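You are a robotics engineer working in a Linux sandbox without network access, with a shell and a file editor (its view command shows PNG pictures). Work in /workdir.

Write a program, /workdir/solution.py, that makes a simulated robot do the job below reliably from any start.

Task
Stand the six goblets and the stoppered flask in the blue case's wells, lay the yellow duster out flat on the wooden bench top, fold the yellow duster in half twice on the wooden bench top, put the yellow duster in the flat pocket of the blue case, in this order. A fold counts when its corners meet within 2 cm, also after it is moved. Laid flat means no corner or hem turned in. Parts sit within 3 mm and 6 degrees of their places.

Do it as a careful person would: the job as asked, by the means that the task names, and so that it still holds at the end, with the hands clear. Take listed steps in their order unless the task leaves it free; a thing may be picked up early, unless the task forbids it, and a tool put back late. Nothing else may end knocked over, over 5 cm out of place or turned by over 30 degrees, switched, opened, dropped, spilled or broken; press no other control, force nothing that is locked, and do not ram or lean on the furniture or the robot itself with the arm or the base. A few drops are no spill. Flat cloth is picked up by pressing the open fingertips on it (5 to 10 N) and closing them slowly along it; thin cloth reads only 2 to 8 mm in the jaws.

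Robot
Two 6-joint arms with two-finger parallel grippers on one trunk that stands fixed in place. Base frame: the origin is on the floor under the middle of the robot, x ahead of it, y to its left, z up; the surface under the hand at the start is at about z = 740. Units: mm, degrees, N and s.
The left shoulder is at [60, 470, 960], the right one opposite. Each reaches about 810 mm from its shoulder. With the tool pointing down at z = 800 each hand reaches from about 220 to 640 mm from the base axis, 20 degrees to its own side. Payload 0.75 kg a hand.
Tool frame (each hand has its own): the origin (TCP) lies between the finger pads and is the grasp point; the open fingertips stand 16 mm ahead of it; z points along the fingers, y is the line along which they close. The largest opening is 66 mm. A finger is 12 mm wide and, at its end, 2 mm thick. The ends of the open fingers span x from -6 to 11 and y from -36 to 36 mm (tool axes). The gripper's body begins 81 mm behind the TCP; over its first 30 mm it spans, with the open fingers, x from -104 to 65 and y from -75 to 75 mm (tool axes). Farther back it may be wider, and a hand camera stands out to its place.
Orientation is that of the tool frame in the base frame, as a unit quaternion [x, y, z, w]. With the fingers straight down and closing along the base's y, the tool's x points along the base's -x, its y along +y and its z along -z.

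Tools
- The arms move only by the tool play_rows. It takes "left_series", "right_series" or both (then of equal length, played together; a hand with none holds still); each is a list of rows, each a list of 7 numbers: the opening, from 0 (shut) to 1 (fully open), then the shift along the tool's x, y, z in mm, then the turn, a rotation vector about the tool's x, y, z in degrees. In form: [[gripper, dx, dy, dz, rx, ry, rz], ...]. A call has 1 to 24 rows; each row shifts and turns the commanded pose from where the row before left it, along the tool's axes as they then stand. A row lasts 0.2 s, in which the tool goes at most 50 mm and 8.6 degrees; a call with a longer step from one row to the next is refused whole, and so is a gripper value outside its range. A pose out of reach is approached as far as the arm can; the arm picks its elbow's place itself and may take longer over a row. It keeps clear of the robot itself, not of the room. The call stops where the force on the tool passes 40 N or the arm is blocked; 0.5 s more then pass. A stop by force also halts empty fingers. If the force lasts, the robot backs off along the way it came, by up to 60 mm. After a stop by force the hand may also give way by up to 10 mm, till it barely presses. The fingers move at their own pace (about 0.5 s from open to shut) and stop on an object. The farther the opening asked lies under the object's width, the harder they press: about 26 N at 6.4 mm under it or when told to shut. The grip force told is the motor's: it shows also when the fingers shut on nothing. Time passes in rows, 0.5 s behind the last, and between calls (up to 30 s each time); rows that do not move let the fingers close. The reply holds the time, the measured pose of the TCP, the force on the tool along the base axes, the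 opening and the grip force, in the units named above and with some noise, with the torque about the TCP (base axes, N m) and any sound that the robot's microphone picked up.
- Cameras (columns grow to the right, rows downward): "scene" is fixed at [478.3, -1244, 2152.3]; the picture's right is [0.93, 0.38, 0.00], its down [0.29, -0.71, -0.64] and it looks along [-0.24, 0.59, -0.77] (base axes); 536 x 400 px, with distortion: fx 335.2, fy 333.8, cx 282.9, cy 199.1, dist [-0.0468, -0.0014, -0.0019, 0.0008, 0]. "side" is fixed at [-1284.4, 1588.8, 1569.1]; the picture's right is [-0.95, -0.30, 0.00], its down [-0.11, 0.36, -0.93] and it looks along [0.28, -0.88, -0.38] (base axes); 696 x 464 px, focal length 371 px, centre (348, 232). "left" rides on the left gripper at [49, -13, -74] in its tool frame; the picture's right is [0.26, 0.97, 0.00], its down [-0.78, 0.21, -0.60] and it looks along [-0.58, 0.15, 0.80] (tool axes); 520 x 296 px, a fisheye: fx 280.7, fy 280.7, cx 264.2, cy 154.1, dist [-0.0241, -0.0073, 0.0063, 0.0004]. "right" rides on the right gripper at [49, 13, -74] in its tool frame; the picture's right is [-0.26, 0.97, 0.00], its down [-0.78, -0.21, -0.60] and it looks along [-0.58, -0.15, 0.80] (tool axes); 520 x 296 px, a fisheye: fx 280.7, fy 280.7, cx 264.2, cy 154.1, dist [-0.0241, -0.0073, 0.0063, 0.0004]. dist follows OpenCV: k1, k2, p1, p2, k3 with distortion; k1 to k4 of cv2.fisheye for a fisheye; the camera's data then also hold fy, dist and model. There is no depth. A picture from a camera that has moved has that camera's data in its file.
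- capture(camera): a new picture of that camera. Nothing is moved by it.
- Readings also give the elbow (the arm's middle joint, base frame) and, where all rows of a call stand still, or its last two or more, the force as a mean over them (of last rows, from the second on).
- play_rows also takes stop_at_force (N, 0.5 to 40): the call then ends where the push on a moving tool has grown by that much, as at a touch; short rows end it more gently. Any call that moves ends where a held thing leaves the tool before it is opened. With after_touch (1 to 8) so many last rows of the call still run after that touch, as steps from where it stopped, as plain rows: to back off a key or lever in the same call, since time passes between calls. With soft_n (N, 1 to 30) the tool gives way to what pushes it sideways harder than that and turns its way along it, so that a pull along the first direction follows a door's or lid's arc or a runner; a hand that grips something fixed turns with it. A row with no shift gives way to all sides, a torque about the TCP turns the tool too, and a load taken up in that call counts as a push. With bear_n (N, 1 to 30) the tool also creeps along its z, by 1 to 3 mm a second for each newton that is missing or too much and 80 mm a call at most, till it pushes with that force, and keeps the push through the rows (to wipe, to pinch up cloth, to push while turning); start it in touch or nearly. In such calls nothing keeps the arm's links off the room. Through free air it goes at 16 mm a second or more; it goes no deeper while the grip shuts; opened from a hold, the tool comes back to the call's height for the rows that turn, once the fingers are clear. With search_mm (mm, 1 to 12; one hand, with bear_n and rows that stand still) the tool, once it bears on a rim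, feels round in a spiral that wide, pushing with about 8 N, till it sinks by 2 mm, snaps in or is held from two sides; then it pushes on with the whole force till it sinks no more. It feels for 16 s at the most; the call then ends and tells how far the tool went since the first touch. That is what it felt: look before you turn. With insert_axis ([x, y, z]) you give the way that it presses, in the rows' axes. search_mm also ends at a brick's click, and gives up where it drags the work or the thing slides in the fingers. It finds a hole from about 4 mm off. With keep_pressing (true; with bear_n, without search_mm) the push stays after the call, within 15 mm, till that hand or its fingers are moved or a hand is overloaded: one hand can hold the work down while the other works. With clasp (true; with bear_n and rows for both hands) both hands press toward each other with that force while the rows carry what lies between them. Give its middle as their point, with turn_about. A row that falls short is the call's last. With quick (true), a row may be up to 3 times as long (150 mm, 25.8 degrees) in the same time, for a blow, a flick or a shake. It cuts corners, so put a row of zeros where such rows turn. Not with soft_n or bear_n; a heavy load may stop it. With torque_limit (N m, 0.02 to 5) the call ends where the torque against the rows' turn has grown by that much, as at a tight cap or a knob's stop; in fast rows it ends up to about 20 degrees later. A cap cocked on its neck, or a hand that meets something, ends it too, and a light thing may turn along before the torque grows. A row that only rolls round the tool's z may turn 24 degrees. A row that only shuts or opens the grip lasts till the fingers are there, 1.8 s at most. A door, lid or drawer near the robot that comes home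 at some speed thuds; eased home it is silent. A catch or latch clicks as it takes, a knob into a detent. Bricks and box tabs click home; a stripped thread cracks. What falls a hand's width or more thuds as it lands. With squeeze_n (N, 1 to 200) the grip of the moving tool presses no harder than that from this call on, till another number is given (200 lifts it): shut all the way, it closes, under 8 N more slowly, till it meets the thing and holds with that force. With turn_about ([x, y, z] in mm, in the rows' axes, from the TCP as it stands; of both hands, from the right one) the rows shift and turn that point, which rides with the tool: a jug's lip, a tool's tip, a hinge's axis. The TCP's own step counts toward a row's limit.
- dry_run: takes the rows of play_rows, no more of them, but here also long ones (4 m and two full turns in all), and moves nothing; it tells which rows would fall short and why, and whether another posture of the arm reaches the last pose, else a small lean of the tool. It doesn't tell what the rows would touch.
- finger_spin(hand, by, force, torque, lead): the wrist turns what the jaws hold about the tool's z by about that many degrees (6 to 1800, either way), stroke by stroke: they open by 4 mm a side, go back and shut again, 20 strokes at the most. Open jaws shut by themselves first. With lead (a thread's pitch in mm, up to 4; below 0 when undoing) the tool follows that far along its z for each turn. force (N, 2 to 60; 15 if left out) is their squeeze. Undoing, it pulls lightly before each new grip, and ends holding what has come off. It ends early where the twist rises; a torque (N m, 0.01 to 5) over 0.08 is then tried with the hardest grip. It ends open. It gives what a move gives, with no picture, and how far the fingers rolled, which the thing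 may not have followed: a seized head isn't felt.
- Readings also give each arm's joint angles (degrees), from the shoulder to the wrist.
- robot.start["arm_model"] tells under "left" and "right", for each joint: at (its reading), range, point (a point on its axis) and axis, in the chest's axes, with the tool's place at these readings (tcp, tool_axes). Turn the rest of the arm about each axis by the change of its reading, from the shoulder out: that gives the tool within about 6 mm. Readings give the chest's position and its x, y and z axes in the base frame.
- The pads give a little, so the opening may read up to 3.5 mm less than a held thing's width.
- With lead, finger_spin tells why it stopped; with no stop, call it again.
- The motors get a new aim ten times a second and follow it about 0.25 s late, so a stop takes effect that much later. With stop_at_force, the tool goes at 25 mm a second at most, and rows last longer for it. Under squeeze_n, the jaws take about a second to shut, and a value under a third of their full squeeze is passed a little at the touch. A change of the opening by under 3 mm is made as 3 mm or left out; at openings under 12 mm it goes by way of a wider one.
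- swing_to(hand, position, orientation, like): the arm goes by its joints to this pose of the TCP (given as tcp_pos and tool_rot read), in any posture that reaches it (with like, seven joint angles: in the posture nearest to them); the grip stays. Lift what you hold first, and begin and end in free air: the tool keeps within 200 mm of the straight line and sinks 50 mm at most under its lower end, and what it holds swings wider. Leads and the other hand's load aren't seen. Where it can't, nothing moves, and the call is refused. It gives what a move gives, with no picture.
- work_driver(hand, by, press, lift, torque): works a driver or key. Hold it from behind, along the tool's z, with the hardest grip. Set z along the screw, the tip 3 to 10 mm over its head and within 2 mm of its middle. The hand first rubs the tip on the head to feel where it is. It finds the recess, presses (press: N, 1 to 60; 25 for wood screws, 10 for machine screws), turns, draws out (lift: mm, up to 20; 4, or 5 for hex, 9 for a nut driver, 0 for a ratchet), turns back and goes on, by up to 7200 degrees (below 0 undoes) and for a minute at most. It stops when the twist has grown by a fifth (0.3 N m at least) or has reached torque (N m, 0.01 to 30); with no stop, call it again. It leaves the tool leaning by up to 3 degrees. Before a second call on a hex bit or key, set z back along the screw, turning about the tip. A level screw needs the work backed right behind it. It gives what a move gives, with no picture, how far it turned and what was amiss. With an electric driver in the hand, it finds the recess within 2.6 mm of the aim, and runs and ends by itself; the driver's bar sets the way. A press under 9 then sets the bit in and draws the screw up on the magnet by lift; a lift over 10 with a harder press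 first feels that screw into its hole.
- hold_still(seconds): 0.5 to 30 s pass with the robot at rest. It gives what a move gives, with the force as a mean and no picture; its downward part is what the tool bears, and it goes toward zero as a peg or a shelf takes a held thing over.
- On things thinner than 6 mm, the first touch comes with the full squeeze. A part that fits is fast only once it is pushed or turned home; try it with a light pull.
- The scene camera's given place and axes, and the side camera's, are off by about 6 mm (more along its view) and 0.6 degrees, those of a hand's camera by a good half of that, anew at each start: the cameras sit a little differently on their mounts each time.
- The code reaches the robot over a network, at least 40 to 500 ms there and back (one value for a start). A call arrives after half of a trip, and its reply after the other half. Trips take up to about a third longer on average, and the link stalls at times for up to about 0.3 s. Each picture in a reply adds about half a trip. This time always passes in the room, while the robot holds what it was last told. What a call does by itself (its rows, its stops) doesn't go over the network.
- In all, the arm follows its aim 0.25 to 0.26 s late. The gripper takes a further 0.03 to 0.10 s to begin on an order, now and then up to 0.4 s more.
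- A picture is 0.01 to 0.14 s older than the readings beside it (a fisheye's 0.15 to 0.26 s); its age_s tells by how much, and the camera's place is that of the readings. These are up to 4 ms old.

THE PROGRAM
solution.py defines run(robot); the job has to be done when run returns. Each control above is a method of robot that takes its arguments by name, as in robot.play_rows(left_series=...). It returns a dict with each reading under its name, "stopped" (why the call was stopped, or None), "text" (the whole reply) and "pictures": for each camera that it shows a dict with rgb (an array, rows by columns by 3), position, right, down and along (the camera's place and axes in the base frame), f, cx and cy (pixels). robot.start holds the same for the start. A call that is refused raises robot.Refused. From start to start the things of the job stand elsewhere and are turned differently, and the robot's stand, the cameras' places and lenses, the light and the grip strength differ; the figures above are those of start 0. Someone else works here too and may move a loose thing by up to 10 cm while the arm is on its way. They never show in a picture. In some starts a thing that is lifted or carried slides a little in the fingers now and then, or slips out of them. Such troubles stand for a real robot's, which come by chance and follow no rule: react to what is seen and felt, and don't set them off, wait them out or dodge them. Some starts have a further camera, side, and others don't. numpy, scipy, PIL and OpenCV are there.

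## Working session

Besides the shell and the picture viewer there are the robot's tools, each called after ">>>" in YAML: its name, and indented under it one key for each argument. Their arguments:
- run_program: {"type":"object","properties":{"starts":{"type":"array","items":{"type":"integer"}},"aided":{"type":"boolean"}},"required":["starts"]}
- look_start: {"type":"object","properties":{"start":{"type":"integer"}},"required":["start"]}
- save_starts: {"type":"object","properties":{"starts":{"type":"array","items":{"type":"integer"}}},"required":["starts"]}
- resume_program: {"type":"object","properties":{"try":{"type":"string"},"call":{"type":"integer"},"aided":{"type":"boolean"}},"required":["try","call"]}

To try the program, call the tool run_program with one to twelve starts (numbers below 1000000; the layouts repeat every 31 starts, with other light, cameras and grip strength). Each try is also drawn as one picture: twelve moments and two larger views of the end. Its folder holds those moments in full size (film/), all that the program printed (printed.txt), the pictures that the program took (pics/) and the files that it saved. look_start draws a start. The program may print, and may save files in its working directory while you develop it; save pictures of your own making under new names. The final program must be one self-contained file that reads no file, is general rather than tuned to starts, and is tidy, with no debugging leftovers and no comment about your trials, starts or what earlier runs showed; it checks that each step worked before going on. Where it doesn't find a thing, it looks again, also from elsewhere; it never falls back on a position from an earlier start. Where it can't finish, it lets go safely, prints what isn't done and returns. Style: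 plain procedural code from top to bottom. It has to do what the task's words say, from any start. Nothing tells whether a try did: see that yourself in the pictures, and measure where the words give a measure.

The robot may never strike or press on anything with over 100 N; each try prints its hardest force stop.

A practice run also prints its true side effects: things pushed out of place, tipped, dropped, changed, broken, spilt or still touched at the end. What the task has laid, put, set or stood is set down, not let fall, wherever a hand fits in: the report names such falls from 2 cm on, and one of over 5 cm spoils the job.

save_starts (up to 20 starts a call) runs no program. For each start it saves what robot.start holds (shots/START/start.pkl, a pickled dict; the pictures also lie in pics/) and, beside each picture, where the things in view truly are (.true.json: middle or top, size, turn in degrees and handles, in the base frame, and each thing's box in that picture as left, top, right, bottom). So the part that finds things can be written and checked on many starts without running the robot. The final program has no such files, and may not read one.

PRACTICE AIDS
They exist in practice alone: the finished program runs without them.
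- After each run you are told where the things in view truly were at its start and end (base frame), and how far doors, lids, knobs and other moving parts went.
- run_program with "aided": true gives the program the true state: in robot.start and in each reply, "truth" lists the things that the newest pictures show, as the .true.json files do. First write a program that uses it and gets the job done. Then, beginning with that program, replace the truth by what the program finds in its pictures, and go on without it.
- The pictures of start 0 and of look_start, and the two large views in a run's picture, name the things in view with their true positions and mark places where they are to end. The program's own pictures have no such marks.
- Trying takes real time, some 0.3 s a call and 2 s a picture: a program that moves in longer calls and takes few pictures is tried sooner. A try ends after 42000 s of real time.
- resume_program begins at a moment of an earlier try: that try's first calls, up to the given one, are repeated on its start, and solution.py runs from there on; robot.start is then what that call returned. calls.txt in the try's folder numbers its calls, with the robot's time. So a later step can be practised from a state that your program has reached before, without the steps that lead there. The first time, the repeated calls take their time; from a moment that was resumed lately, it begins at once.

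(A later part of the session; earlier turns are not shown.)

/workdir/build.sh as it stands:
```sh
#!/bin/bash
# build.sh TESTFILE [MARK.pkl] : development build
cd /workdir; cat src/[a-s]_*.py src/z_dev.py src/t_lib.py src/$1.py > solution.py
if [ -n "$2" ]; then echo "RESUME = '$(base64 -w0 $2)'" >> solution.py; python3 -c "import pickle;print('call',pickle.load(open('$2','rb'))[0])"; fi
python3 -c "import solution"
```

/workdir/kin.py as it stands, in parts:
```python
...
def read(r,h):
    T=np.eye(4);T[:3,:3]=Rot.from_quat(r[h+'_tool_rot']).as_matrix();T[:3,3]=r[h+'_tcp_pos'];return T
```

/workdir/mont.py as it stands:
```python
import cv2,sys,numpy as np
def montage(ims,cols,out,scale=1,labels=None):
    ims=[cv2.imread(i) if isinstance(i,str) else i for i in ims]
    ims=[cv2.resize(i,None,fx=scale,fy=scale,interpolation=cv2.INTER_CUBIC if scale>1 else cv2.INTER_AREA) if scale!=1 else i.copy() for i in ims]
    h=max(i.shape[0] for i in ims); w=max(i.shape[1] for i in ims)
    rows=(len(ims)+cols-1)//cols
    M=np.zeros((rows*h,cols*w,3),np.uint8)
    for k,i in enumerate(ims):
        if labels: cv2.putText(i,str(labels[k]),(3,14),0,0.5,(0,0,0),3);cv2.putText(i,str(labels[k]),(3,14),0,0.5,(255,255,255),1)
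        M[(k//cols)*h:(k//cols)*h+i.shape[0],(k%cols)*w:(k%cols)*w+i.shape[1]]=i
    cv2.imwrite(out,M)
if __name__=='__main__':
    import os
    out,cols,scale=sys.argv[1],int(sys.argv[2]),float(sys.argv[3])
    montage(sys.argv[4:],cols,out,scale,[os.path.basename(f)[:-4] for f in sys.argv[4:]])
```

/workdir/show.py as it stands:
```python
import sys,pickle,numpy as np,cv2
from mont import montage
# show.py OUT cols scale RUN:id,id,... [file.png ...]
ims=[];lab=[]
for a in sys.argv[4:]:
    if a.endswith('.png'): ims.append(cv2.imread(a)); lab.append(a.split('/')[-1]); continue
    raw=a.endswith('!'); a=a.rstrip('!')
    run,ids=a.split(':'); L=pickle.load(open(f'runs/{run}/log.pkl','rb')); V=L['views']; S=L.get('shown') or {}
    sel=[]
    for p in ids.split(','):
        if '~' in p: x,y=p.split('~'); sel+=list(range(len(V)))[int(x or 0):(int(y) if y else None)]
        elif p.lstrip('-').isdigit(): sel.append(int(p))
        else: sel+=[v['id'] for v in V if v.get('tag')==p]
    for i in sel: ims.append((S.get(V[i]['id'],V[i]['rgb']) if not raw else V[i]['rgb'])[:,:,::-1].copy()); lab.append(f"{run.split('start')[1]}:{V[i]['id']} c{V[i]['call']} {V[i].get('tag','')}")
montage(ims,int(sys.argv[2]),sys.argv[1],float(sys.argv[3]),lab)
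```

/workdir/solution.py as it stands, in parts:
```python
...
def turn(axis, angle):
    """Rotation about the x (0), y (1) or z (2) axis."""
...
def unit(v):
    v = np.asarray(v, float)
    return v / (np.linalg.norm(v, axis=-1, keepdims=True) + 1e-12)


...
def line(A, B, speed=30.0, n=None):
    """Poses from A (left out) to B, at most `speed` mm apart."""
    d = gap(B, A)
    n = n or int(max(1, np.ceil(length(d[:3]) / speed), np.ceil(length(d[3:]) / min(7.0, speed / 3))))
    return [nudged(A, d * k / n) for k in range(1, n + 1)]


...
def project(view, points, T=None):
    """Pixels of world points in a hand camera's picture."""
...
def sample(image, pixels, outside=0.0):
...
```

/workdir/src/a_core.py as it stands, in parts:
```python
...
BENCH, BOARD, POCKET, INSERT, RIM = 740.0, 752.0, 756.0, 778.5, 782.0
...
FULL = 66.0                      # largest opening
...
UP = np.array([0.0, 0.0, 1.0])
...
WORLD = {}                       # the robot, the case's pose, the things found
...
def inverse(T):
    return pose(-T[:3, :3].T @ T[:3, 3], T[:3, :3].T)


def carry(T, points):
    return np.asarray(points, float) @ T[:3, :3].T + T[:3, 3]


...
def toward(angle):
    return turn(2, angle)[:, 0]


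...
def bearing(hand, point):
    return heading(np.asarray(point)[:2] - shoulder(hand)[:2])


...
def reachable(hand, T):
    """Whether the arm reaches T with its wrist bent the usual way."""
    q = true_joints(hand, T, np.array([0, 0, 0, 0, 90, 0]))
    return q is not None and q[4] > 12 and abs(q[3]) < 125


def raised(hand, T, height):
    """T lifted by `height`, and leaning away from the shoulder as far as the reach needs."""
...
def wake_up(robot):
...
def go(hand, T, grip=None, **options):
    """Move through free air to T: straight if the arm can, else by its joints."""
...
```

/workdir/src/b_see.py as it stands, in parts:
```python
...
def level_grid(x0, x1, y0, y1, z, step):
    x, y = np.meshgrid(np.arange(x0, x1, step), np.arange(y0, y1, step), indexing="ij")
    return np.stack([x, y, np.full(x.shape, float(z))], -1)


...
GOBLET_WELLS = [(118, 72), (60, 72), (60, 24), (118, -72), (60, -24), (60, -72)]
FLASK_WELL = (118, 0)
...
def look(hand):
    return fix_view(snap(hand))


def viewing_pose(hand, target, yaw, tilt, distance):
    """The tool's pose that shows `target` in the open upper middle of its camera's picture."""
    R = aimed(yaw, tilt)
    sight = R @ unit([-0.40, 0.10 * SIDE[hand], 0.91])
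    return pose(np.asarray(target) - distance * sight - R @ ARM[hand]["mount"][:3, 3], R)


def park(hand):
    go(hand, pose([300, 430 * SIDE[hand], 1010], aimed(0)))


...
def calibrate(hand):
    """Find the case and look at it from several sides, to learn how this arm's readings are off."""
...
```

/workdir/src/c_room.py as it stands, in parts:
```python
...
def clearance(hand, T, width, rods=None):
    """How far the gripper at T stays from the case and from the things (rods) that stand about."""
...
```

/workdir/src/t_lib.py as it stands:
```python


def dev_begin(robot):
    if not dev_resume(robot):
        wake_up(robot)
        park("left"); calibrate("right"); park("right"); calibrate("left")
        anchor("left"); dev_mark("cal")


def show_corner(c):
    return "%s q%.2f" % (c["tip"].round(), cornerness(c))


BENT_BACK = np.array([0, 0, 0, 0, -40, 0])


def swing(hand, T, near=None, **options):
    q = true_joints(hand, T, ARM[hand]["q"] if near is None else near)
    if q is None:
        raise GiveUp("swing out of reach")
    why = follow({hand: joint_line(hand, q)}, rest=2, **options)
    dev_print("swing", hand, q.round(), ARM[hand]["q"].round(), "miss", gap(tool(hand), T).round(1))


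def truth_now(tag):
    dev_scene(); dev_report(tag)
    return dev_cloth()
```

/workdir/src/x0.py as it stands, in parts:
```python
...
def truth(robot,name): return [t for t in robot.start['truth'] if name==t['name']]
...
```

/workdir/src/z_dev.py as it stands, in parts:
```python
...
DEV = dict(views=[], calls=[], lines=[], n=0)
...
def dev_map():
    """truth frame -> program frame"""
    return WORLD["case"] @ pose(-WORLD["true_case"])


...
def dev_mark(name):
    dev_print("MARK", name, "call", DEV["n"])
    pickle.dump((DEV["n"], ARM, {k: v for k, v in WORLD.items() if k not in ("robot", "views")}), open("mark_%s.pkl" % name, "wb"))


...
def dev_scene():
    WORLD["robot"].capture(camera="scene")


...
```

View /workdir/v/a.png

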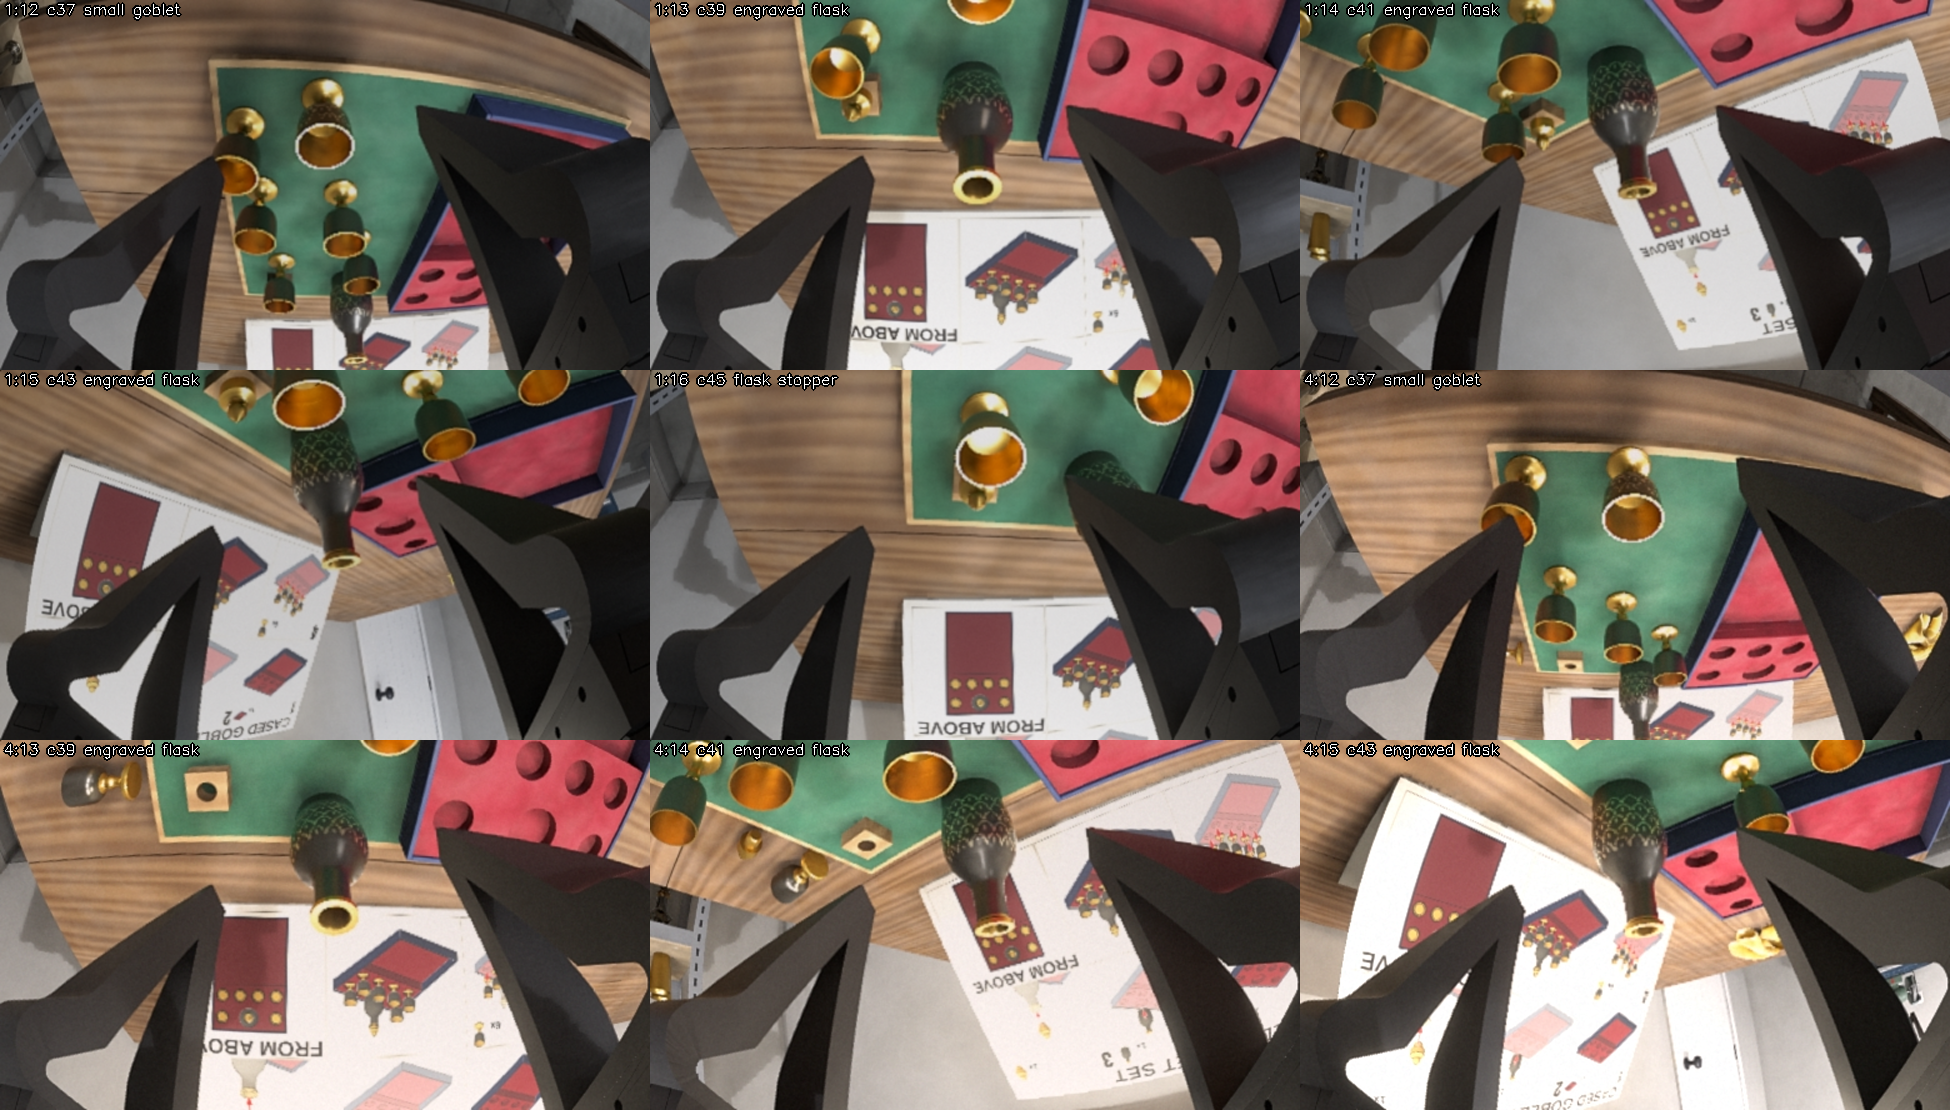

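```bash
cd /workdir
cat > src/t_views.py <<'EOF'
def all_truth():
    dev_scene()
    M = dev_map()
    return [dict(t, centre=carry(M, t["centre"])) for t in DEV["truth"] if t["name"] in ("small goblet", "engraved flask", "flask stopper")]


def try_view(spot, yaw, tilt, dist, tag, low=880):
    for more in range(0, 41, 5):
        T = viewing_pose("right", spot, yaw, tilt + more, dist)
        if reachable("right", T) and clearance("right", T, FULL) > 12 and T[2, 3] > low:
            if low < 880:
                go("right", raised("right", T, 130))
            go("right", T, rest=1)
            look("right")["tag"] = tag
            if low < 880:
                go("right", raised("right", T, 130))
            return True
    return False


def main(robot):
    wake_up(robot)
    park("left"); calibrate("right"); dev_mark("calr")
    things = DEV["extra"] = all_truth()
    WORLD["rods"] = [(t["centre"] - t["size"][2] / 2 * UP, t["centre"] + t["size"][2] / 2 * UP, t["size"][0] / 2) for t in things if not t["tilt"]]
    for x, y in ((90, -170), (90, -320), (-85, -320), (-85, -170)):
        spot = carry(WORLD["case"], [x, y, 770])
        try_view(spot, bearing("right", spot), -20, 300, "survey")
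    for t in things:
        c = t["centre"]
        if t["tilt"]:
            for dyaw in (-25, 35):
                try_view(c, bearing("right", c) + dyaw, -20, 125, "close " + t["name"], 765)
        elif t["name"] == "flask stopper":
            for dyaw, tilt in ((0, -10), (45, 25), (70, 40)):
                try_view(c, bearing("right", c) + dyaw, tilt, 140, "close " + t["name"], 790)
    DEV["extra"] += [dict(t, late=True) for t in all_truth()]
EOF
./build.sh t_views
```

```text
(no output)
```

>>> run_program:
  starts: [4,10,2,19,18,27,7,14]
  aided: true

```text
start 4: the program ran to its end; ended at 59 s after 43 calls; force stops 0; side effects: none; picture: runs/031_start4/film.png
truly, at the start (base frame, mm): small goblet middle [295.0, -262.0, 782.0], turned -166.0 degrees; small goblet middle [303.0, -333.0, 782.0], turned -4.0 degrees; small goblet middle [498.0, -204.0, 782.0], turned -86.0 degrees; small goblet middle [410.0, -313.0, 782.0], turned 13.0 degrees; small goblet middle [443.0, -256.0, 782.0], turned 39.0 degrees; small goblet middle [549.0, -399.0, 756.0], turned -2.0 degrees; engraved flask middle [587.0, -225.0, 805.0], turned 38.0 degrees; flask stopper middle [487.0, -391.0, 751.0], turned 5.0 degrees; yellow duster middle [582.0, 328.0, 755.0], its own corners [[500.0, 244.0, 751.0], [493.0, 325.0, 741.0], [648.0, 371.0, 741.0], [619.0, 240.0, 741.0]], 29% lying open; wooden bench top top [630.0, 60.0, 740.0], turned 90.0 degrees; flat pocket of the blue case top [385.0, -67.0, 756.0], turned 90.0 degrees; goblet set board middle [445.0, -160.0, 753.0], turned -90.0 degrees; blue presentation case middle [445.0, -67.0, 767.0], turned -90.0 degrees
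truly, at the end (base frame, mm): small goblet middle [295.0, -262.0, 782.0], turned -166.0 degrees; small goblet middle [303.0, -333.0, 782.0], turned -4.0 degrees; small goblet middle [498.0, -204.0, 782.0], turned -86.0 degrees; small goblet middle [410.0, -313.0, 782.0], turned 13.0 degrees; small goblet middle [443.0, -256.0, 782.0], turned 39.0 degrees; small goblet middle [549.0, -399.0, 756.0], turned -2.0 degrees; engraved flask middle [587.0, -225.0, 805.0], turned 38.0 degrees; flask stopper middle [487.0, -391.0, 751.0], turned 5.0 degrees; yellow duster middle [582.0, 328.0, 755.0], its own corners [[500.0, 244.0, 751.0], [493.0, 325.0, 741.0], [648.0, 371.0, 741.0], [619.0, 240.0, 741.0]], 29% lying open; wooden bench top top [630.0, 60.0, 740.0], turned 90.0 degrees; flat pocket of the blue case top [385.0, -67.0, 756.0], turned 90.0 degrees; goblet set board middle [445.0, -160.0, 753.0], turned -90.0 degrees; blue presentation case middle [445.0, -67.0, 767.0], turned -90.0 degrees; goblet set leaflet middle [775.0, -148.0, 873.0], turned -89.0 degrees

start 10: the program ran to its end; ended at 52 s after 39 calls; force stops 0; side effects: none; picture: runs/031_start10/film.png
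truly, at the start (base frame, mm): small goblet middle [320.0, -225.0, 782.0], turned -90.0 degrees; small goblet middle [447.0, -221.0, 782.0], turned 29.0 degrees; small goblet middle [394.0, -347.0, 782.0], turned 39.0 degrees; small goblet middle [350.0, -282.0, 782.0], turned -166.0 degrees; small goblet middle [458.0, -311.0, 782.0], turned 89.0 degrees; small goblet middle [585.0, -356.0, 782.0], turned 30.0 degrees; engraved flask middle [550.0, -210.0, 805.0], turned 12.0 degrees; flask stopper middle [343.0, -353.0, 771.0], turned 18.0 degrees; yellow duster middle [537.0, 264.0, 760.0], its own corners [[469.0, 244.0, 741.0], [479.0, 316.0, 743.0], [641.0, 262.0, 741.0], [564.0, 185.0, 741.0]], 22% lying open; wooden bench top top [630.0, 60.0, 740.0], turned 90.0 degrees; flat pocket of the blue case top [385.0, -67.0, 756.0], turned 90.0 degrees; blue presentation case middle [445.0, -67.0, 767.0], turned -90.0 degrees; goblet set board middle [445.0, -160.0, 753.0], turned -90.0 degrees
truly, at the end (base frame, mm): small goblet middle [320.0, -225.0, 782.0], turned -90.0 degrees; small goblet middle [447.0, -221.0, 782.0], turned 29.0 degrees; small goblet middle [394.0, -347.0, 782.0], turned 39.0 degrees; small goblet middle [350.0, -282.0, 782.0], turned -166.0 degrees; small goblet middle [458.0, -311.0, 782.0], turned 89.0 degrees; small goblet middle [585.0, -356.0, 782.0], turned 30.0 degrees; engraved flask middle [550.0, -210.0, 805.0], turned 12.0 degrees; flask stopper middle [343.0, -353.0, 771.0], turned 18.0 degrees; yellow duster middle [537.0, 264.0, 760.0], its own corners [[469.0, 244.0, 741.0], [479.0, 316.0, 743.0], [641.0, 262.0, 741.0], [564.0, 185.0, 741.0]], 22% lying open; wooden bench top top [630.0, 60.0, 740.0], turned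 90.0 degrees; flat pocket of the blue case top [385.0, -67.0, 756.0], turned 90.0 degrees; goblet set board middle [445.0, -160.0, 753.0], turned -90.0 degrees; blue presentation case middle [445.0, -67.0, 767.0], turned -90.0 degrees

start 2: the program ran to its end; ended at 42 s after 35 calls; force stops 0; side effects: none; picture: runs/031_start2/film.png
truly, at the start (base frame, mm): small goblet middle [305.0, -217.0, 782.0], turned -112.0 degrees; small goblet middle [479.0, -200.0, 782.0], turned -168.0 degrees; small goblet middle [372.0, -164.0, 782.0], turned -90.0 degrees; small goblet middle [386.0, -233.0, 782.0], turned 71.0 degrees; small goblet middle [505.0, -263.0, 782.0], turned -132.0 degrees; small goblet middle [431.0, -289.0, 782.0], turned -109.0 degrees; engraved flask middle [569.0, -190.0, 805.0], turned -136.0 degrees; flask stopper middle [563.0, -327.0, 751.0], turned -158.0 degrees; yellow duster middle [533.0, 387.0, 755.0], its own corners [[471.0, 319.0, 741.0], [438.0, 377.0, 758.0], [609.0, 474.0, 741.0], [569.0, 309.0, 748.0]], 31% lying open; wooden bench top top [630.0, 110.0, 740.0], turned 90.0 degrees; flat pocket of the blue case top [385.0, -17.0, 756.0], turned 90.0 degrees; goblet set board middle [445.0, -110.0, 753.0], turned -90.0 degrees; blue presentation case middle [445.0, -17.0, 767.0], turned -90.0 degrees
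truly, at the end (base frame, mm): small goblet middle [305.0, -217.0, 782.0], turned -112.0 degrees; small goblet middle [479.0, -200.0, 782.0], turned -168.0 degrees; small goblet middle [372.0, -164.0, 782.0], turned -90.0 degrees; small goblet middle [386.0, -233.0, 782.0], turned 71.0 degrees; small goblet middle [505.0, -263.0, 782.0], turned -132.0 degrees; small goblet middle [431.0, -289.0, 782.0], turned -109.0 degrees; engraved flask middle [569.0, -190.0, 805.0], turned -136.0 degrees; flask stopper middle [563.0, -327.0, 751.0], turned -158.0 degrees; yellow duster middle [533.0, 387.0, 755.0], its own corners [[471.0, 319.0, 741.0], [438.0, 377.0, 758.0], [609.0, 474.0, 741.0], [569.0, 309.0, 748.0]], 31% lying open; wooden bench top top [630.0, 110.0, 740.0], turned 90.0 degrees; flat pocket of the blue case top [385.0, -17.0, 756.0], turned 90.0 degrees; goblet set board middle [445.0, -110.0, 753.0], turned -90.0 degrees; blue presentation case middle [445.0, -17.0, 767.0], turned -90.0 degrees; goblet set leaflet middle [811.0, -41.0, 873.0], turned -90.0 degrees

start 19: the program ran to its end; ended at 50 s after 39 calls; force stops 0; side effects: none; picture: runs/031_start19/film.png
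truly, at the start (base frame, mm): small goblet middle [320.0, -275.0, 782.0], turned -90.0 degrees; small goblet middle [320.0, -360.0, 782.0], turned -90.0 degrees; small goblet middle [384.0, -306.0, 782.0], turned -37.0 degrees; small goblet middle [390.0, -360.0, 782.0], turned -90.0 degrees; small goblet middle [460.0, -275.0, 782.0], turned -90.0 degrees; small goblet middle [484.0, -383.0, 782.0], turned -72.0 degrees; engraved flask middle [555.0, -275.0, 805.0], turned -90.0 degrees; yellow duster middle [553.0, 290.0, 758.0], its own corners [[478.0, 210.0, 741.0], [478.0, 306.0, 748.0], [635.0, 355.0, 741.0], [568.0, 200.0, 741.0]], 28% lying open; wooden bench top top [630.0, 10.0, 740.0], turned 90.0 degrees; flat pocket of the blue case top [385.0, -117.0, 756.0], turned 90.0 degrees; goblet set board middle [445.0, -210.0, 753.0], turned -90.0 degrees; blue presentation case middle [445.0, -117.0, 767.0], turned -90.0 degrees
truly, at the end (base frame, mm): small goblet middle [320.0, -275.0, 782.0], turned -90.0 degrees; small goblet middle [320.0, -360.0, 782.0], turned -90.0 degrees; small goblet middle [384.0, -306.0, 782.0], turned -37.0 degrees; small goblet middle [390.0, -360.0, 782.0], turned -90.0 degrees; small goblet middle [460.0, -275.0, 782.0], turned -90.0 degrees; small goblet middle [484.0, -383.0, 782.0], turned -72.0 degrees; engraved flask middle [555.0, -275.0, 805.0], turned -90.0 degrees; flask stopper middle [562.0, -405.0, 771.0], turned 35.0 degrees; yellow duster middle [553.0, 290.0, 758.0], its own corners [[478.0, 210.0, 741.0], [478.0, 306.0, 748.0], [635.0, 355.0, 741.0], [568.0, 200.0, 741.0]], 28% lying open; wooden bench top top [630.0, 10.0, 740.0], turned 90.0 degrees; flat pocket of the blue case top [385.0, -117.0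, 756.0], turned 90.0 degrees; goblet set board middle [445.0, -210.0, 753.0], turned -90.0 degrees; goblet set leaflet middle [794.0, -199.0, 873.0], turned -92.0 degrees; blue presentation case middle [445.0, -117.0, 767.0], turned -90.0 degrees

start 18: the program ran to its end; ended at 31 s after 31 calls; force stops 0; side effects: none; picture: runs/031_start18/film.png
truly, at the start (base frame, mm): small goblet middle [298.0, -248.0, 782.0], turned 56.0 degrees; small goblet middle [307.0, -323.0, 782.0], turned -78.0 degrees; small goblet middle [387.0, -240.0, 782.0], turned -15.0 degrees; small goblet middle [444.0, -321.0, 782.0], turned 135.0 degrees; small goblet middle [489.0, -226.0, 782.0], turned -157.0 degrees; small goblet middle [505.0, -344.0, 782.0], turned 81.0 degrees; engraved flask middle [555.0, -225.0, 805.0], turned -90.0 degrees; flask stopper middle [393.0, -291.0, 771.0], turned 175.0 degrees; yellow duster middle [559.0, 329.0, 756.0], its own corners [[504.0, 268.0, 741.0], [489.0, 330.0, 764.0], [647.0, 434.0, 744.0], [627.0, 276.0, 741.0]], 27% lying open; wooden bench top top [630.0, 60.0, 740.0], turned 90.0 degrees; flat pocket of the blue case top [384.0, -67.0, 756.0], turned 90.0 degrees; goblet set board middle [445.0, -160.0, 753.0], turned -90.0 degrees; blue presentation case middle [445.0, -67.0, 767.0], turned -90.0 degrees
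truly, at the end (base frame, mm): small goblet middle [298.0, -248.0, 782.0], turned 56.0 degrees; small goblet middle [307.0, -323.0, 782.0], turned -78.0 degrees; small goblet middle [387.0, -240.0, 782.0], turned -15.0 degrees; small goblet middle [444.0, -321.0, 782.0], turned 135.0 degrees; small goblet middle [489.0, -226.0, 782.0], turned -157.0 degrees; small goblet middle [505.0, -344.0, 782.0], turned 81.0 degrees; engraved flask middle [555.0, -225.0, 805.0], turned -90.0 degrees; flask stopper middle [393.0, -291.0, 771.0], turned 175.0 degrees; yellow duster middle [559.0, 329.0, 756.0], its own corners [[504.0, 268.0, 741.0], [489.0, 330.0, 764.0], [647.0, 434.0, 744.0], [627.0, 276.0, 741.0]], 27% lying open; wooden bench top top [630.0, 60.0, 740.0], turned 90.0 degrees; flat pocket of the blue case top [384.0, -67.0, 756.0], turned 90.0 degrees; goblet set board middle [445.0, -160.0, 753.0], turned -90.0 degrees; blue presentation case middle [445.0, -67.0, 767.0], turned -90.0 degrees; goblet set leaflet middle [768.0, -171.0, 873.0], turned -95.0 degrees

start 27: the program ran to its end; ended at 39 s after 35 calls; force stops 0; side effects: none; picture: runs/031_start27/film.png
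truly, at the start (base frame, mm): small goblet middle [428.0, -280.0, 782.0], turned 84.0 degrees; small goblet middle [297.0, -297.0, 782.0], turned 114.0 degrees; small goblet middle [390.0, -225.0, 782.0], turned -90.0 degrees; small goblet middle [400.0, -348.0, 782.0], turned 21.0 degrees; small goblet middle [460.0, -225.0, 782.0], turned -90.0 degrees; small goblet middle [506.0, -318.0, 782.0], turned -3.0 degrees; engraved flask middle [527.0, -211.0, 805.0], turned 101.0 degrees; flask stopper middle [560.0, -310.0, 773.0], turned -90.0 degrees; yellow duster middle [547.0, 369.0, 756.0], its own corners [[466.0, 304.0, 741.0], [466.0, 388.0, 741.0], [642.0, 410.0, 741.0], [573.0, 276.0, 741.0]], 29% lying open; wooden bench top top [630.0, 60.0, 740.0], turned 90.0 degrees; flat pocket of the blue case top [385.0, -67.0, 756.0], turned 90.0 degrees; goblet set board middle [445.0, -160.0, 753.0], turned -90.0 degrees; blue presentation case middle [445.0, -67.0, 767.0], turned -90.0 degrees
truly, at the end (base frame, mm): small goblet middle [428.0, -280.0, 782.0], turned 84.0 degrees; small goblet middle [297.0, -297.0, 782.0], turned 114.0 degrees; small goblet middle [390.0, -225.0, 782.0], turned -90.0 degrees; small goblet middle [400.0, -348.0, 782.0], turned 21.0 degrees; small goblet middle [460.0, -225.0, 782.0], turned -90.0 degrees; small goblet middle [506.0, -318.0, 782.0], turned -3.0 degrees; engraved flask middle [527.0, -211.0, 805.0], turned 101.0 degrees; flask stopper middle [560.0, -310.0, 773.0], turned -90.0 degrees; yellow duster middle [547.0, 369.0, 756.0], its own corners [[466.0, 304.0, 741.0], [466.0, 388.0, 741.0], [642.0, 410.0, 741.0], [573.0, 276.0, 741.0]], 29% lying open; wooden bench top top [630.0, 60.0, 740.0], turned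 90.0 degrees; flat pocket of the blue case top [385.0, -67.0, 756.0], turned 90.0 degrees; goblet set board middle [445.0, -160.0, 753.0], turned -90.0 degrees; goblet set leaflet middle [786.0, -174.0, 873.0], turned -86.0 degrees; blue presentation case middle [445.0, -67.0, 767.0], turned -90.0 degrees

start 7: the program ran to its end; ended at 49 s after 39 calls; force stops 0; side effects: none; picture: runs/031_start7/film.png
truly, at the start (base frame, mm): small goblet middle [320.0, -225.0, 782.0], turned -90.0 degrees; small goblet middle [300.0, -315.0, 782.0], turned 123.0 degrees; small goblet middle [395.0, -257.0, 782.0], turned 174.0 degrees; small goblet middle [390.0, -310.0, 782.0], turned -90.0 degrees; small goblet middle [377.0, -401.0, 756.0], turned -178.0 degrees; small goblet middle [478.0, -341.0, 782.0], turned -76.0 degrees; engraved flask middle [555.0, -225.0, 805.0], turned -90.0 degrees; flask stopper middle [514.0, -292.0, 771.0], turned -81.0 degrees; yellow duster middle [554.0, 333.0, 758.0], its own corners [[448.0, 322.0, 741.0], [501.0, 378.0, 746.0], [657.0, 340.0, 741.0], [588.0, 249.0, 741.0]], 26% lying open; wooden bench top top [630.0, 60.0, 740.0], turned 90.0 degrees; flat pocket of the blue case top [384.0, -67.0, 756.0], turned 90.0 degrees; goblet set board middle [445.0, -160.0, 753.0], turned -90.0 degrees; blue presentation case middle [445.0, -67.0, 767.0], turned -90.0 degrees
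truly, at the end (base frame, mm): small goblet middle [320.0, -225.0, 782.0], turned -90.0 degrees; small goblet middle [300.0, -315.0, 782.0], turned 123.0 degrees; small goblet middle [395.0, -257.0, 782.0], turned 174.0 degrees; small goblet middle [390.0, -310.0, 782.0], turned -90.0 degrees; small goblet middle [377.0, -401.0, 756.0], turned -178.0 degrees; small goblet middle [478.0, -341.0, 782.0], turned -76.0 degrees; engraved flask middle [555.0, -225.0, 805.0], turned -90.0 degrees; flask stopper middle [514.0, -292.0, 771.0], turned -81.0 degrees; yellow duster middle [554.0, 333.0, 758.0], its own corners [[448.0, 322.0, 741.0], [501.0, 378.0, 746.0], [657.0, 340.0, 741.0], [588.0, 249.0, 741.0]], 26% lying open; wooden bench top top [630.0, 60.0, 740.0], turned 90.0 degrees; flat pocket of the blue case top [384.0, -67.0, 756.0], turned 90.0 degrees; goblet set board middle [445.0, -160.0, 753.0], turned -90.0 degrees; blue presentation case middle [445.0, -67.0, 767.0], turned -90.0 degrees; goblet set leaflet middle [790.0, -155.0, 873.0], turned -91.0 degrees

start 14: the program ran to its end; ended at 55 s after 35 calls; force stops 0; side effects: none; picture: runs/031_start14/film.png
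truly, at the start (base frame, mm): small goblet middle [320.0, -225.0, 782.0], turned -90.0 degrees; small goblet middle [308.0, -347.0, 782.0], turned -51.0 degrees; small goblet middle [453.0, -279.0, 782.0], turned -154.0 degrees; small goblet middle [379.0, -278.0, 782.0], turned 48.0 degrees; small goblet middle [460.0, -225.0, 782.0], turned -90.0 degrees; small goblet middle [492.0, -338.0, 782.0], turned 10.0 degrees; engraved flask middle [555.0, -225.0, 805.0], turned -90.0 degrees; flask stopper middle [620.0, -396.0, 751.0], turned -135.0 degrees; yellow duster middle [581.0, 344.0, 757.0], its own corners [[504.0, 335.0, 741.0], [515.0, 412.0, 741.0], [668.0, 326.0, 741.0], [557.0, 255.0, 741.0]], 27% lying open; wooden bench top top [630.0, 60.0, 740.0], turned 90.0 degrees; flat pocket of the blue case top [384.0, -67.0, 756.0], turned 90.0 degrees; goblet set board middle [445.0, -160.0, 753.0], turned -90.0 degrees; blue presentation case middle [445.0, -67.0, 767.0], turned -90.0 degrees
truly, at the end (base frame, mm): small goblet middle [320.0, -225.0, 782.0], turned -90.0 degrees; small goblet middle [308.0, -347.0, 782.0], turned -51.0 degrees; small goblet middle [453.0, -279.0, 782.0], turned -154.0 degrees; small goblet middle [379.0, -278.0, 782.0], turned 48.0 degrees; small goblet middle [460.0, -225.0, 782.0], turned -90.0 degrees; small goblet middle [492.0, -338.0, 782.0], turned 10.0 degrees; engraved flask middle [555.0, -225.0, 805.0], turned -90.0 degrees; flask stopper middle [620.0, -396.0, 751.0], turned -135.0 degrees; yellow duster middle [581.0, 344.0, 757.0], its own corners [[504.0, 335.0, 741.0], [515.0, 412.0, 741.0], [668.0, 326.0, 741.0], [557.0, 255.0, 741.0]], 27% lying open; wooden bench top top [630.0, 60.0, 740.0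], turned 90.0 degrees; flat pocket of the blue case top [384.0, -67.0, 756.0], turned 90.0 degrees; goblet set leaflet middle [761.0, -178.0, 873.0], turned -88.0 degrees; goblet set board middle [445.0, -160.0, 753.0], turned -90.0 degrees; blue presentation case middle [445.0, -67.0, 767.0], turned -90.0 degrees
```

```bash
cd /workdir && python3 - <<'EOF'
import pickle,glob
for r in sorted(glob.glob("runs/031*")):
    d=pickle.load(open(f"{r}/log.pkl","rb"))
    print(r,[(v["id"],v.get("tag")[-6:],v["fixed"]) for v in d["views"] if v.get("tag")], open(r+"/log.txt").read().split("\n")[-2])
EOF
python3 show.py v/a.png 4 0.95 '031_start4:8~!' '031_start10:11~!' '031_start2:11~!'
```

```text
runs/031_start10 [(7, 'survey', True), (8, 'survey', True), (9, 'survey', True), (10, 'survey', True), (11, 'topper', True), (12, 'topper', True), (13, 'topper', True)] [39 52s] real time 40
runs/031_start14 [(7, 'survey', True), (8, 'survey', True), (9, 'survey', True), (10, 'survey', True), (11, 'topper', False), (12, 'topper', False)] [35 54s] real time 43
runs/031_start18 [(7, 'survey', True), (8, 'survey', True), (9, 'survey', True), (10, 'survey', True), (11, 'topper', True)] [31 31s] real time 29
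runs/031_start19 [(7, 'survey', True), (8, 'survey', True), (9, 'survey', True), (10, 'survey', True), (11, 'topper', False), (12, 'topper', False), (13, 'topper', True)] [39 50s] real time 41
runs/031_start2 [(7, 'survey', True), (8, 'survey', True), (9, 'survey', True), (10, 'survey', True), (11, 'topper', False), (12, 'topper', False)] [35 42s] real time 36
runs/031_start27 [(7, 'survey', True), (8, 'survey', True), (9, 'survey', True), (10, 'survey', True), (11, 'topper', False), (12, 'topper', True)] [35 39s] real time 33
runs/031_start4 [(7, 'survey', True), (8, 'survey', True), (9, 'survey', True), (10, 'survey', True), (11, 'goblet', False), (12, 'goblet', False), (13, 'topper', False), (14, 'topper', False)] [43 59s] real time 46
runs/031_start7 [(7, 'survey', True), (8, 'survey', True), (9, 'survey', True), (10, 'survey', True), (11, 'goblet', False), (12, 'goblet', False), (13, 'topper', True)] [39 49s] real time 40
```

View /workdir/v/a.png

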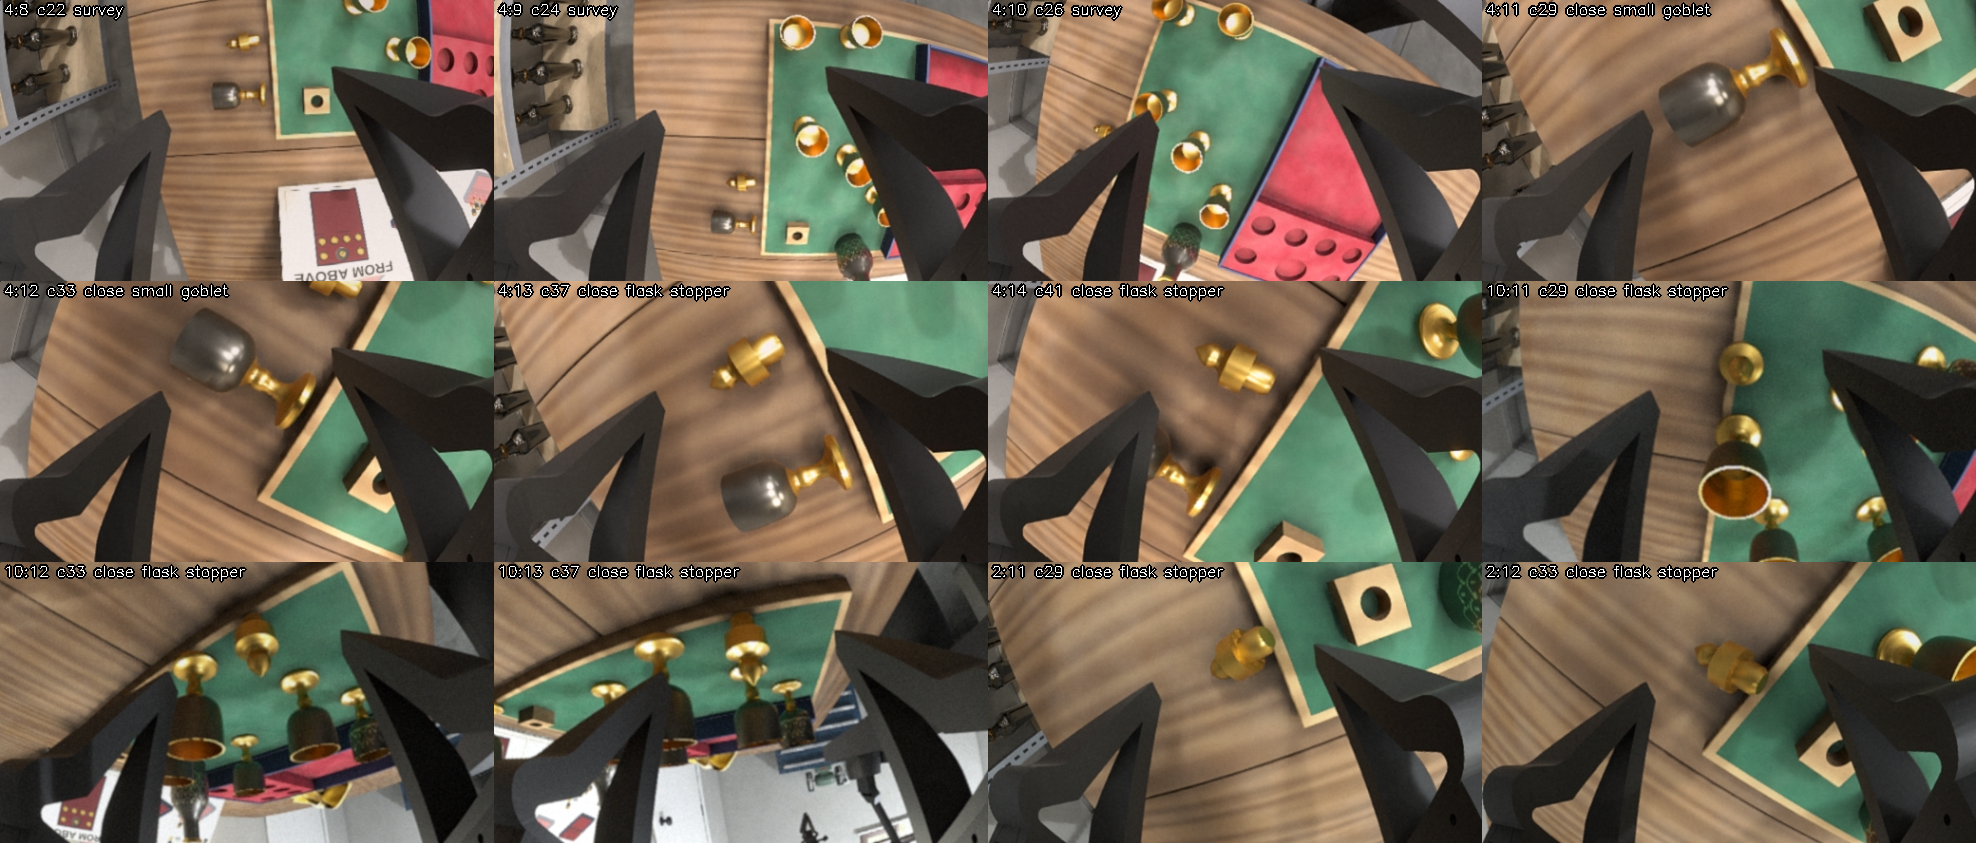

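```bash
cd /workdir && cat > v/prof.py <<'EOF'
import sys; sys.path.insert(0,'/workdir')
from solution import *
from mont import montage
def load(r):
    d=pickle.load(open(f'/workdir/runs/{r}/log.pkl','rb'))
    for v in d['views']: v['image']=v['rgb'].astype(np.float32)
    return d
def axis_of(t):
    return turn(2,t['yaw'])@turn(0,t['tilt'])@UP
def unwarp(v,c,a,H,R,s=7):
    e=unit(np.cross(a,c-v['T'][:3,3]))
    h,r=np.meshgrid(np.arange(H/2+6,-H/2-6,-1/s),np.arange(-R,R,1/s),indexing='ij')
    im=sample(v['image'],project(v,c+h[...,None]*a+r[...,None]*e)).astype(np.uint8)[:,:,::-1].copy()
    for k in range(0,int(H)+6,5):
        y=int((H+6-k)*s); cv2.line(im,(0,y),(12 if k%10 else 20,y),(255,255,255),1)
        if k%10==0: cv2.putText(im,str(k),(22,y+4),0,0.4,(255,255,255),1)
        for r in range(-25,26,5): cv2.circle(im,(int((R+r)*s),y),1,(255,255,0),-1)
    return im
if __name__=="__main__":
    d=load('031_start4'); ims=[]
    g=[t for t in d['extra'] if t['tilt'] and 'gob' in t['name']][0]; s=[t for t in d['extra'] if 'stop' in t['name']][0]
    for i in (11,12): ims.append(unwarp(d['views'][i],g['centre'],axis_of(g),60,24,9))
    for i in (13,14): ims.append(unwarp(d['views'][i],s['centre'],axis_of(s),39,15,12.7))
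    H=max(i.shape[0] for i in ims)
    cv2.imwrite('/workdir/v/a.png',np.hstack([np.pad(i,((0,H-i.shape[0]),(0,4),(0,0))) for i in ims]))
EOF
python3 v/prof.py
```

```text
(no output)
```

View /workdir/v/a.png

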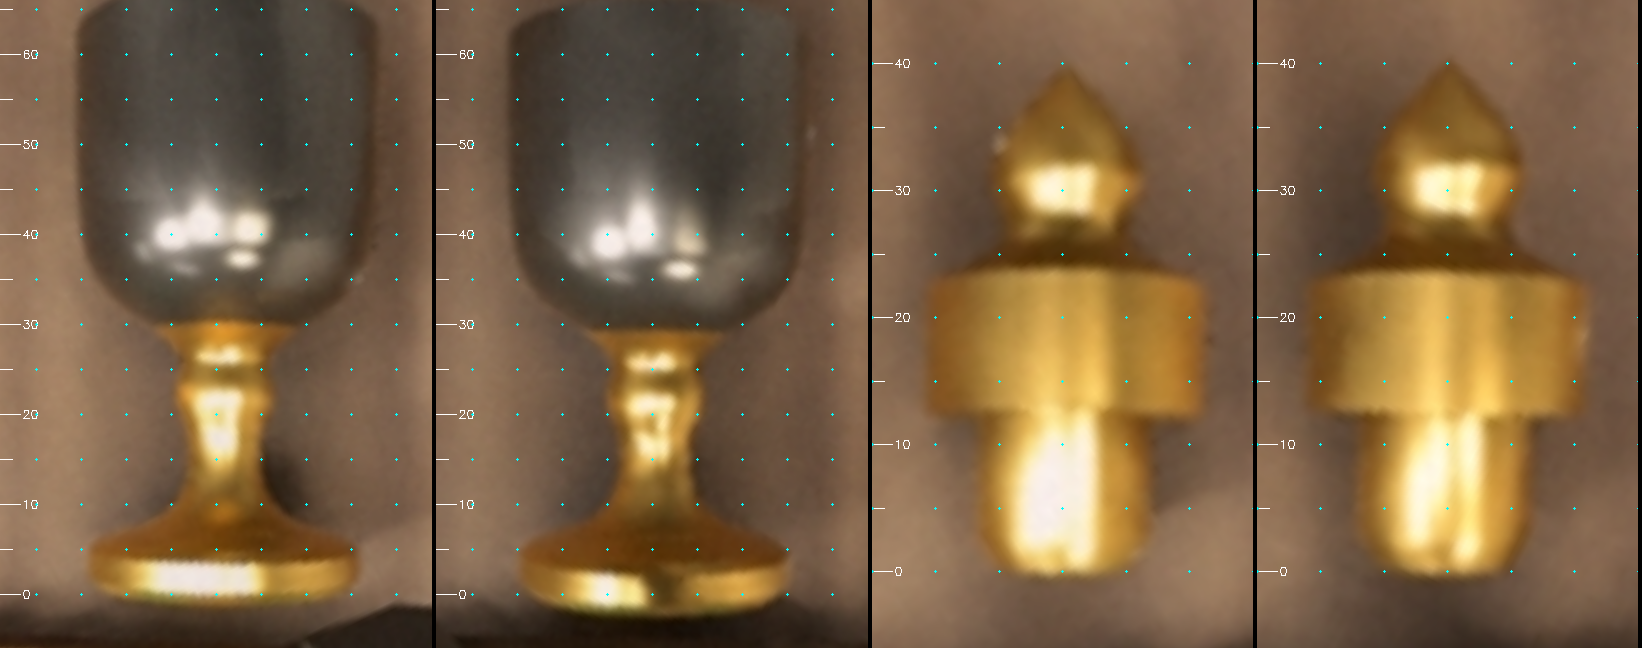

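```bash
cd /workdir && cat > v/prof2.py <<'EOF'
from prof import *
d=load('031_start4'); ims=[]
C=d['world']['case']
for i in (1,2,5):
    v=d['views'][i]; s=5
    G=level_grid(35,150,-50,100,INSERT,1/s)[::-1,::-1]
    im=sample(v['image'],project(v,carry(C,G))).astype(np.uint8)[:,:,::-1].copy()
    for (x,y),r in [(w,15.05) for w in GOBLET_WELLS]+[(FLASK_WELL,23.2)]:
        for a in range(0,360,20):
            p=np.array([x,y])+r*toward(a)[:2]
            cv2.circle(im,(int(round((100-p[1])*s-1)),int(round((150-p[0])*s-1))),1,(255,255,0),-1)
    e=carry(inverse(C),v['T'][:3,3]); cv2.putText(im,str(e.round()),(5,15),0,0.5,(255,255,255),1)
    ims.append(im)
top=np.hstack(ims)
ims=[]
for r,ids in (('008_start1',(13,14,15)),('008_start4',(13,14,15))):
    d=load(r)
    for i in ids: ims.append(unwarp(d['views'][i],d['extra']['engraved flask'][0]+[0,0,.5],UP,107,31,6))
b=np.hstack(ims); W=max(top.shape[1],b.shape[1])
cv2.imwrite('/workdir/v/a.png',np.vstack([np.pad(i,((0,0),(0,W-i.shape[1]),(0,0))) for i in (top,b)]))
EOF
cd v && python3 prof2.py
```

```text
(no output)
```

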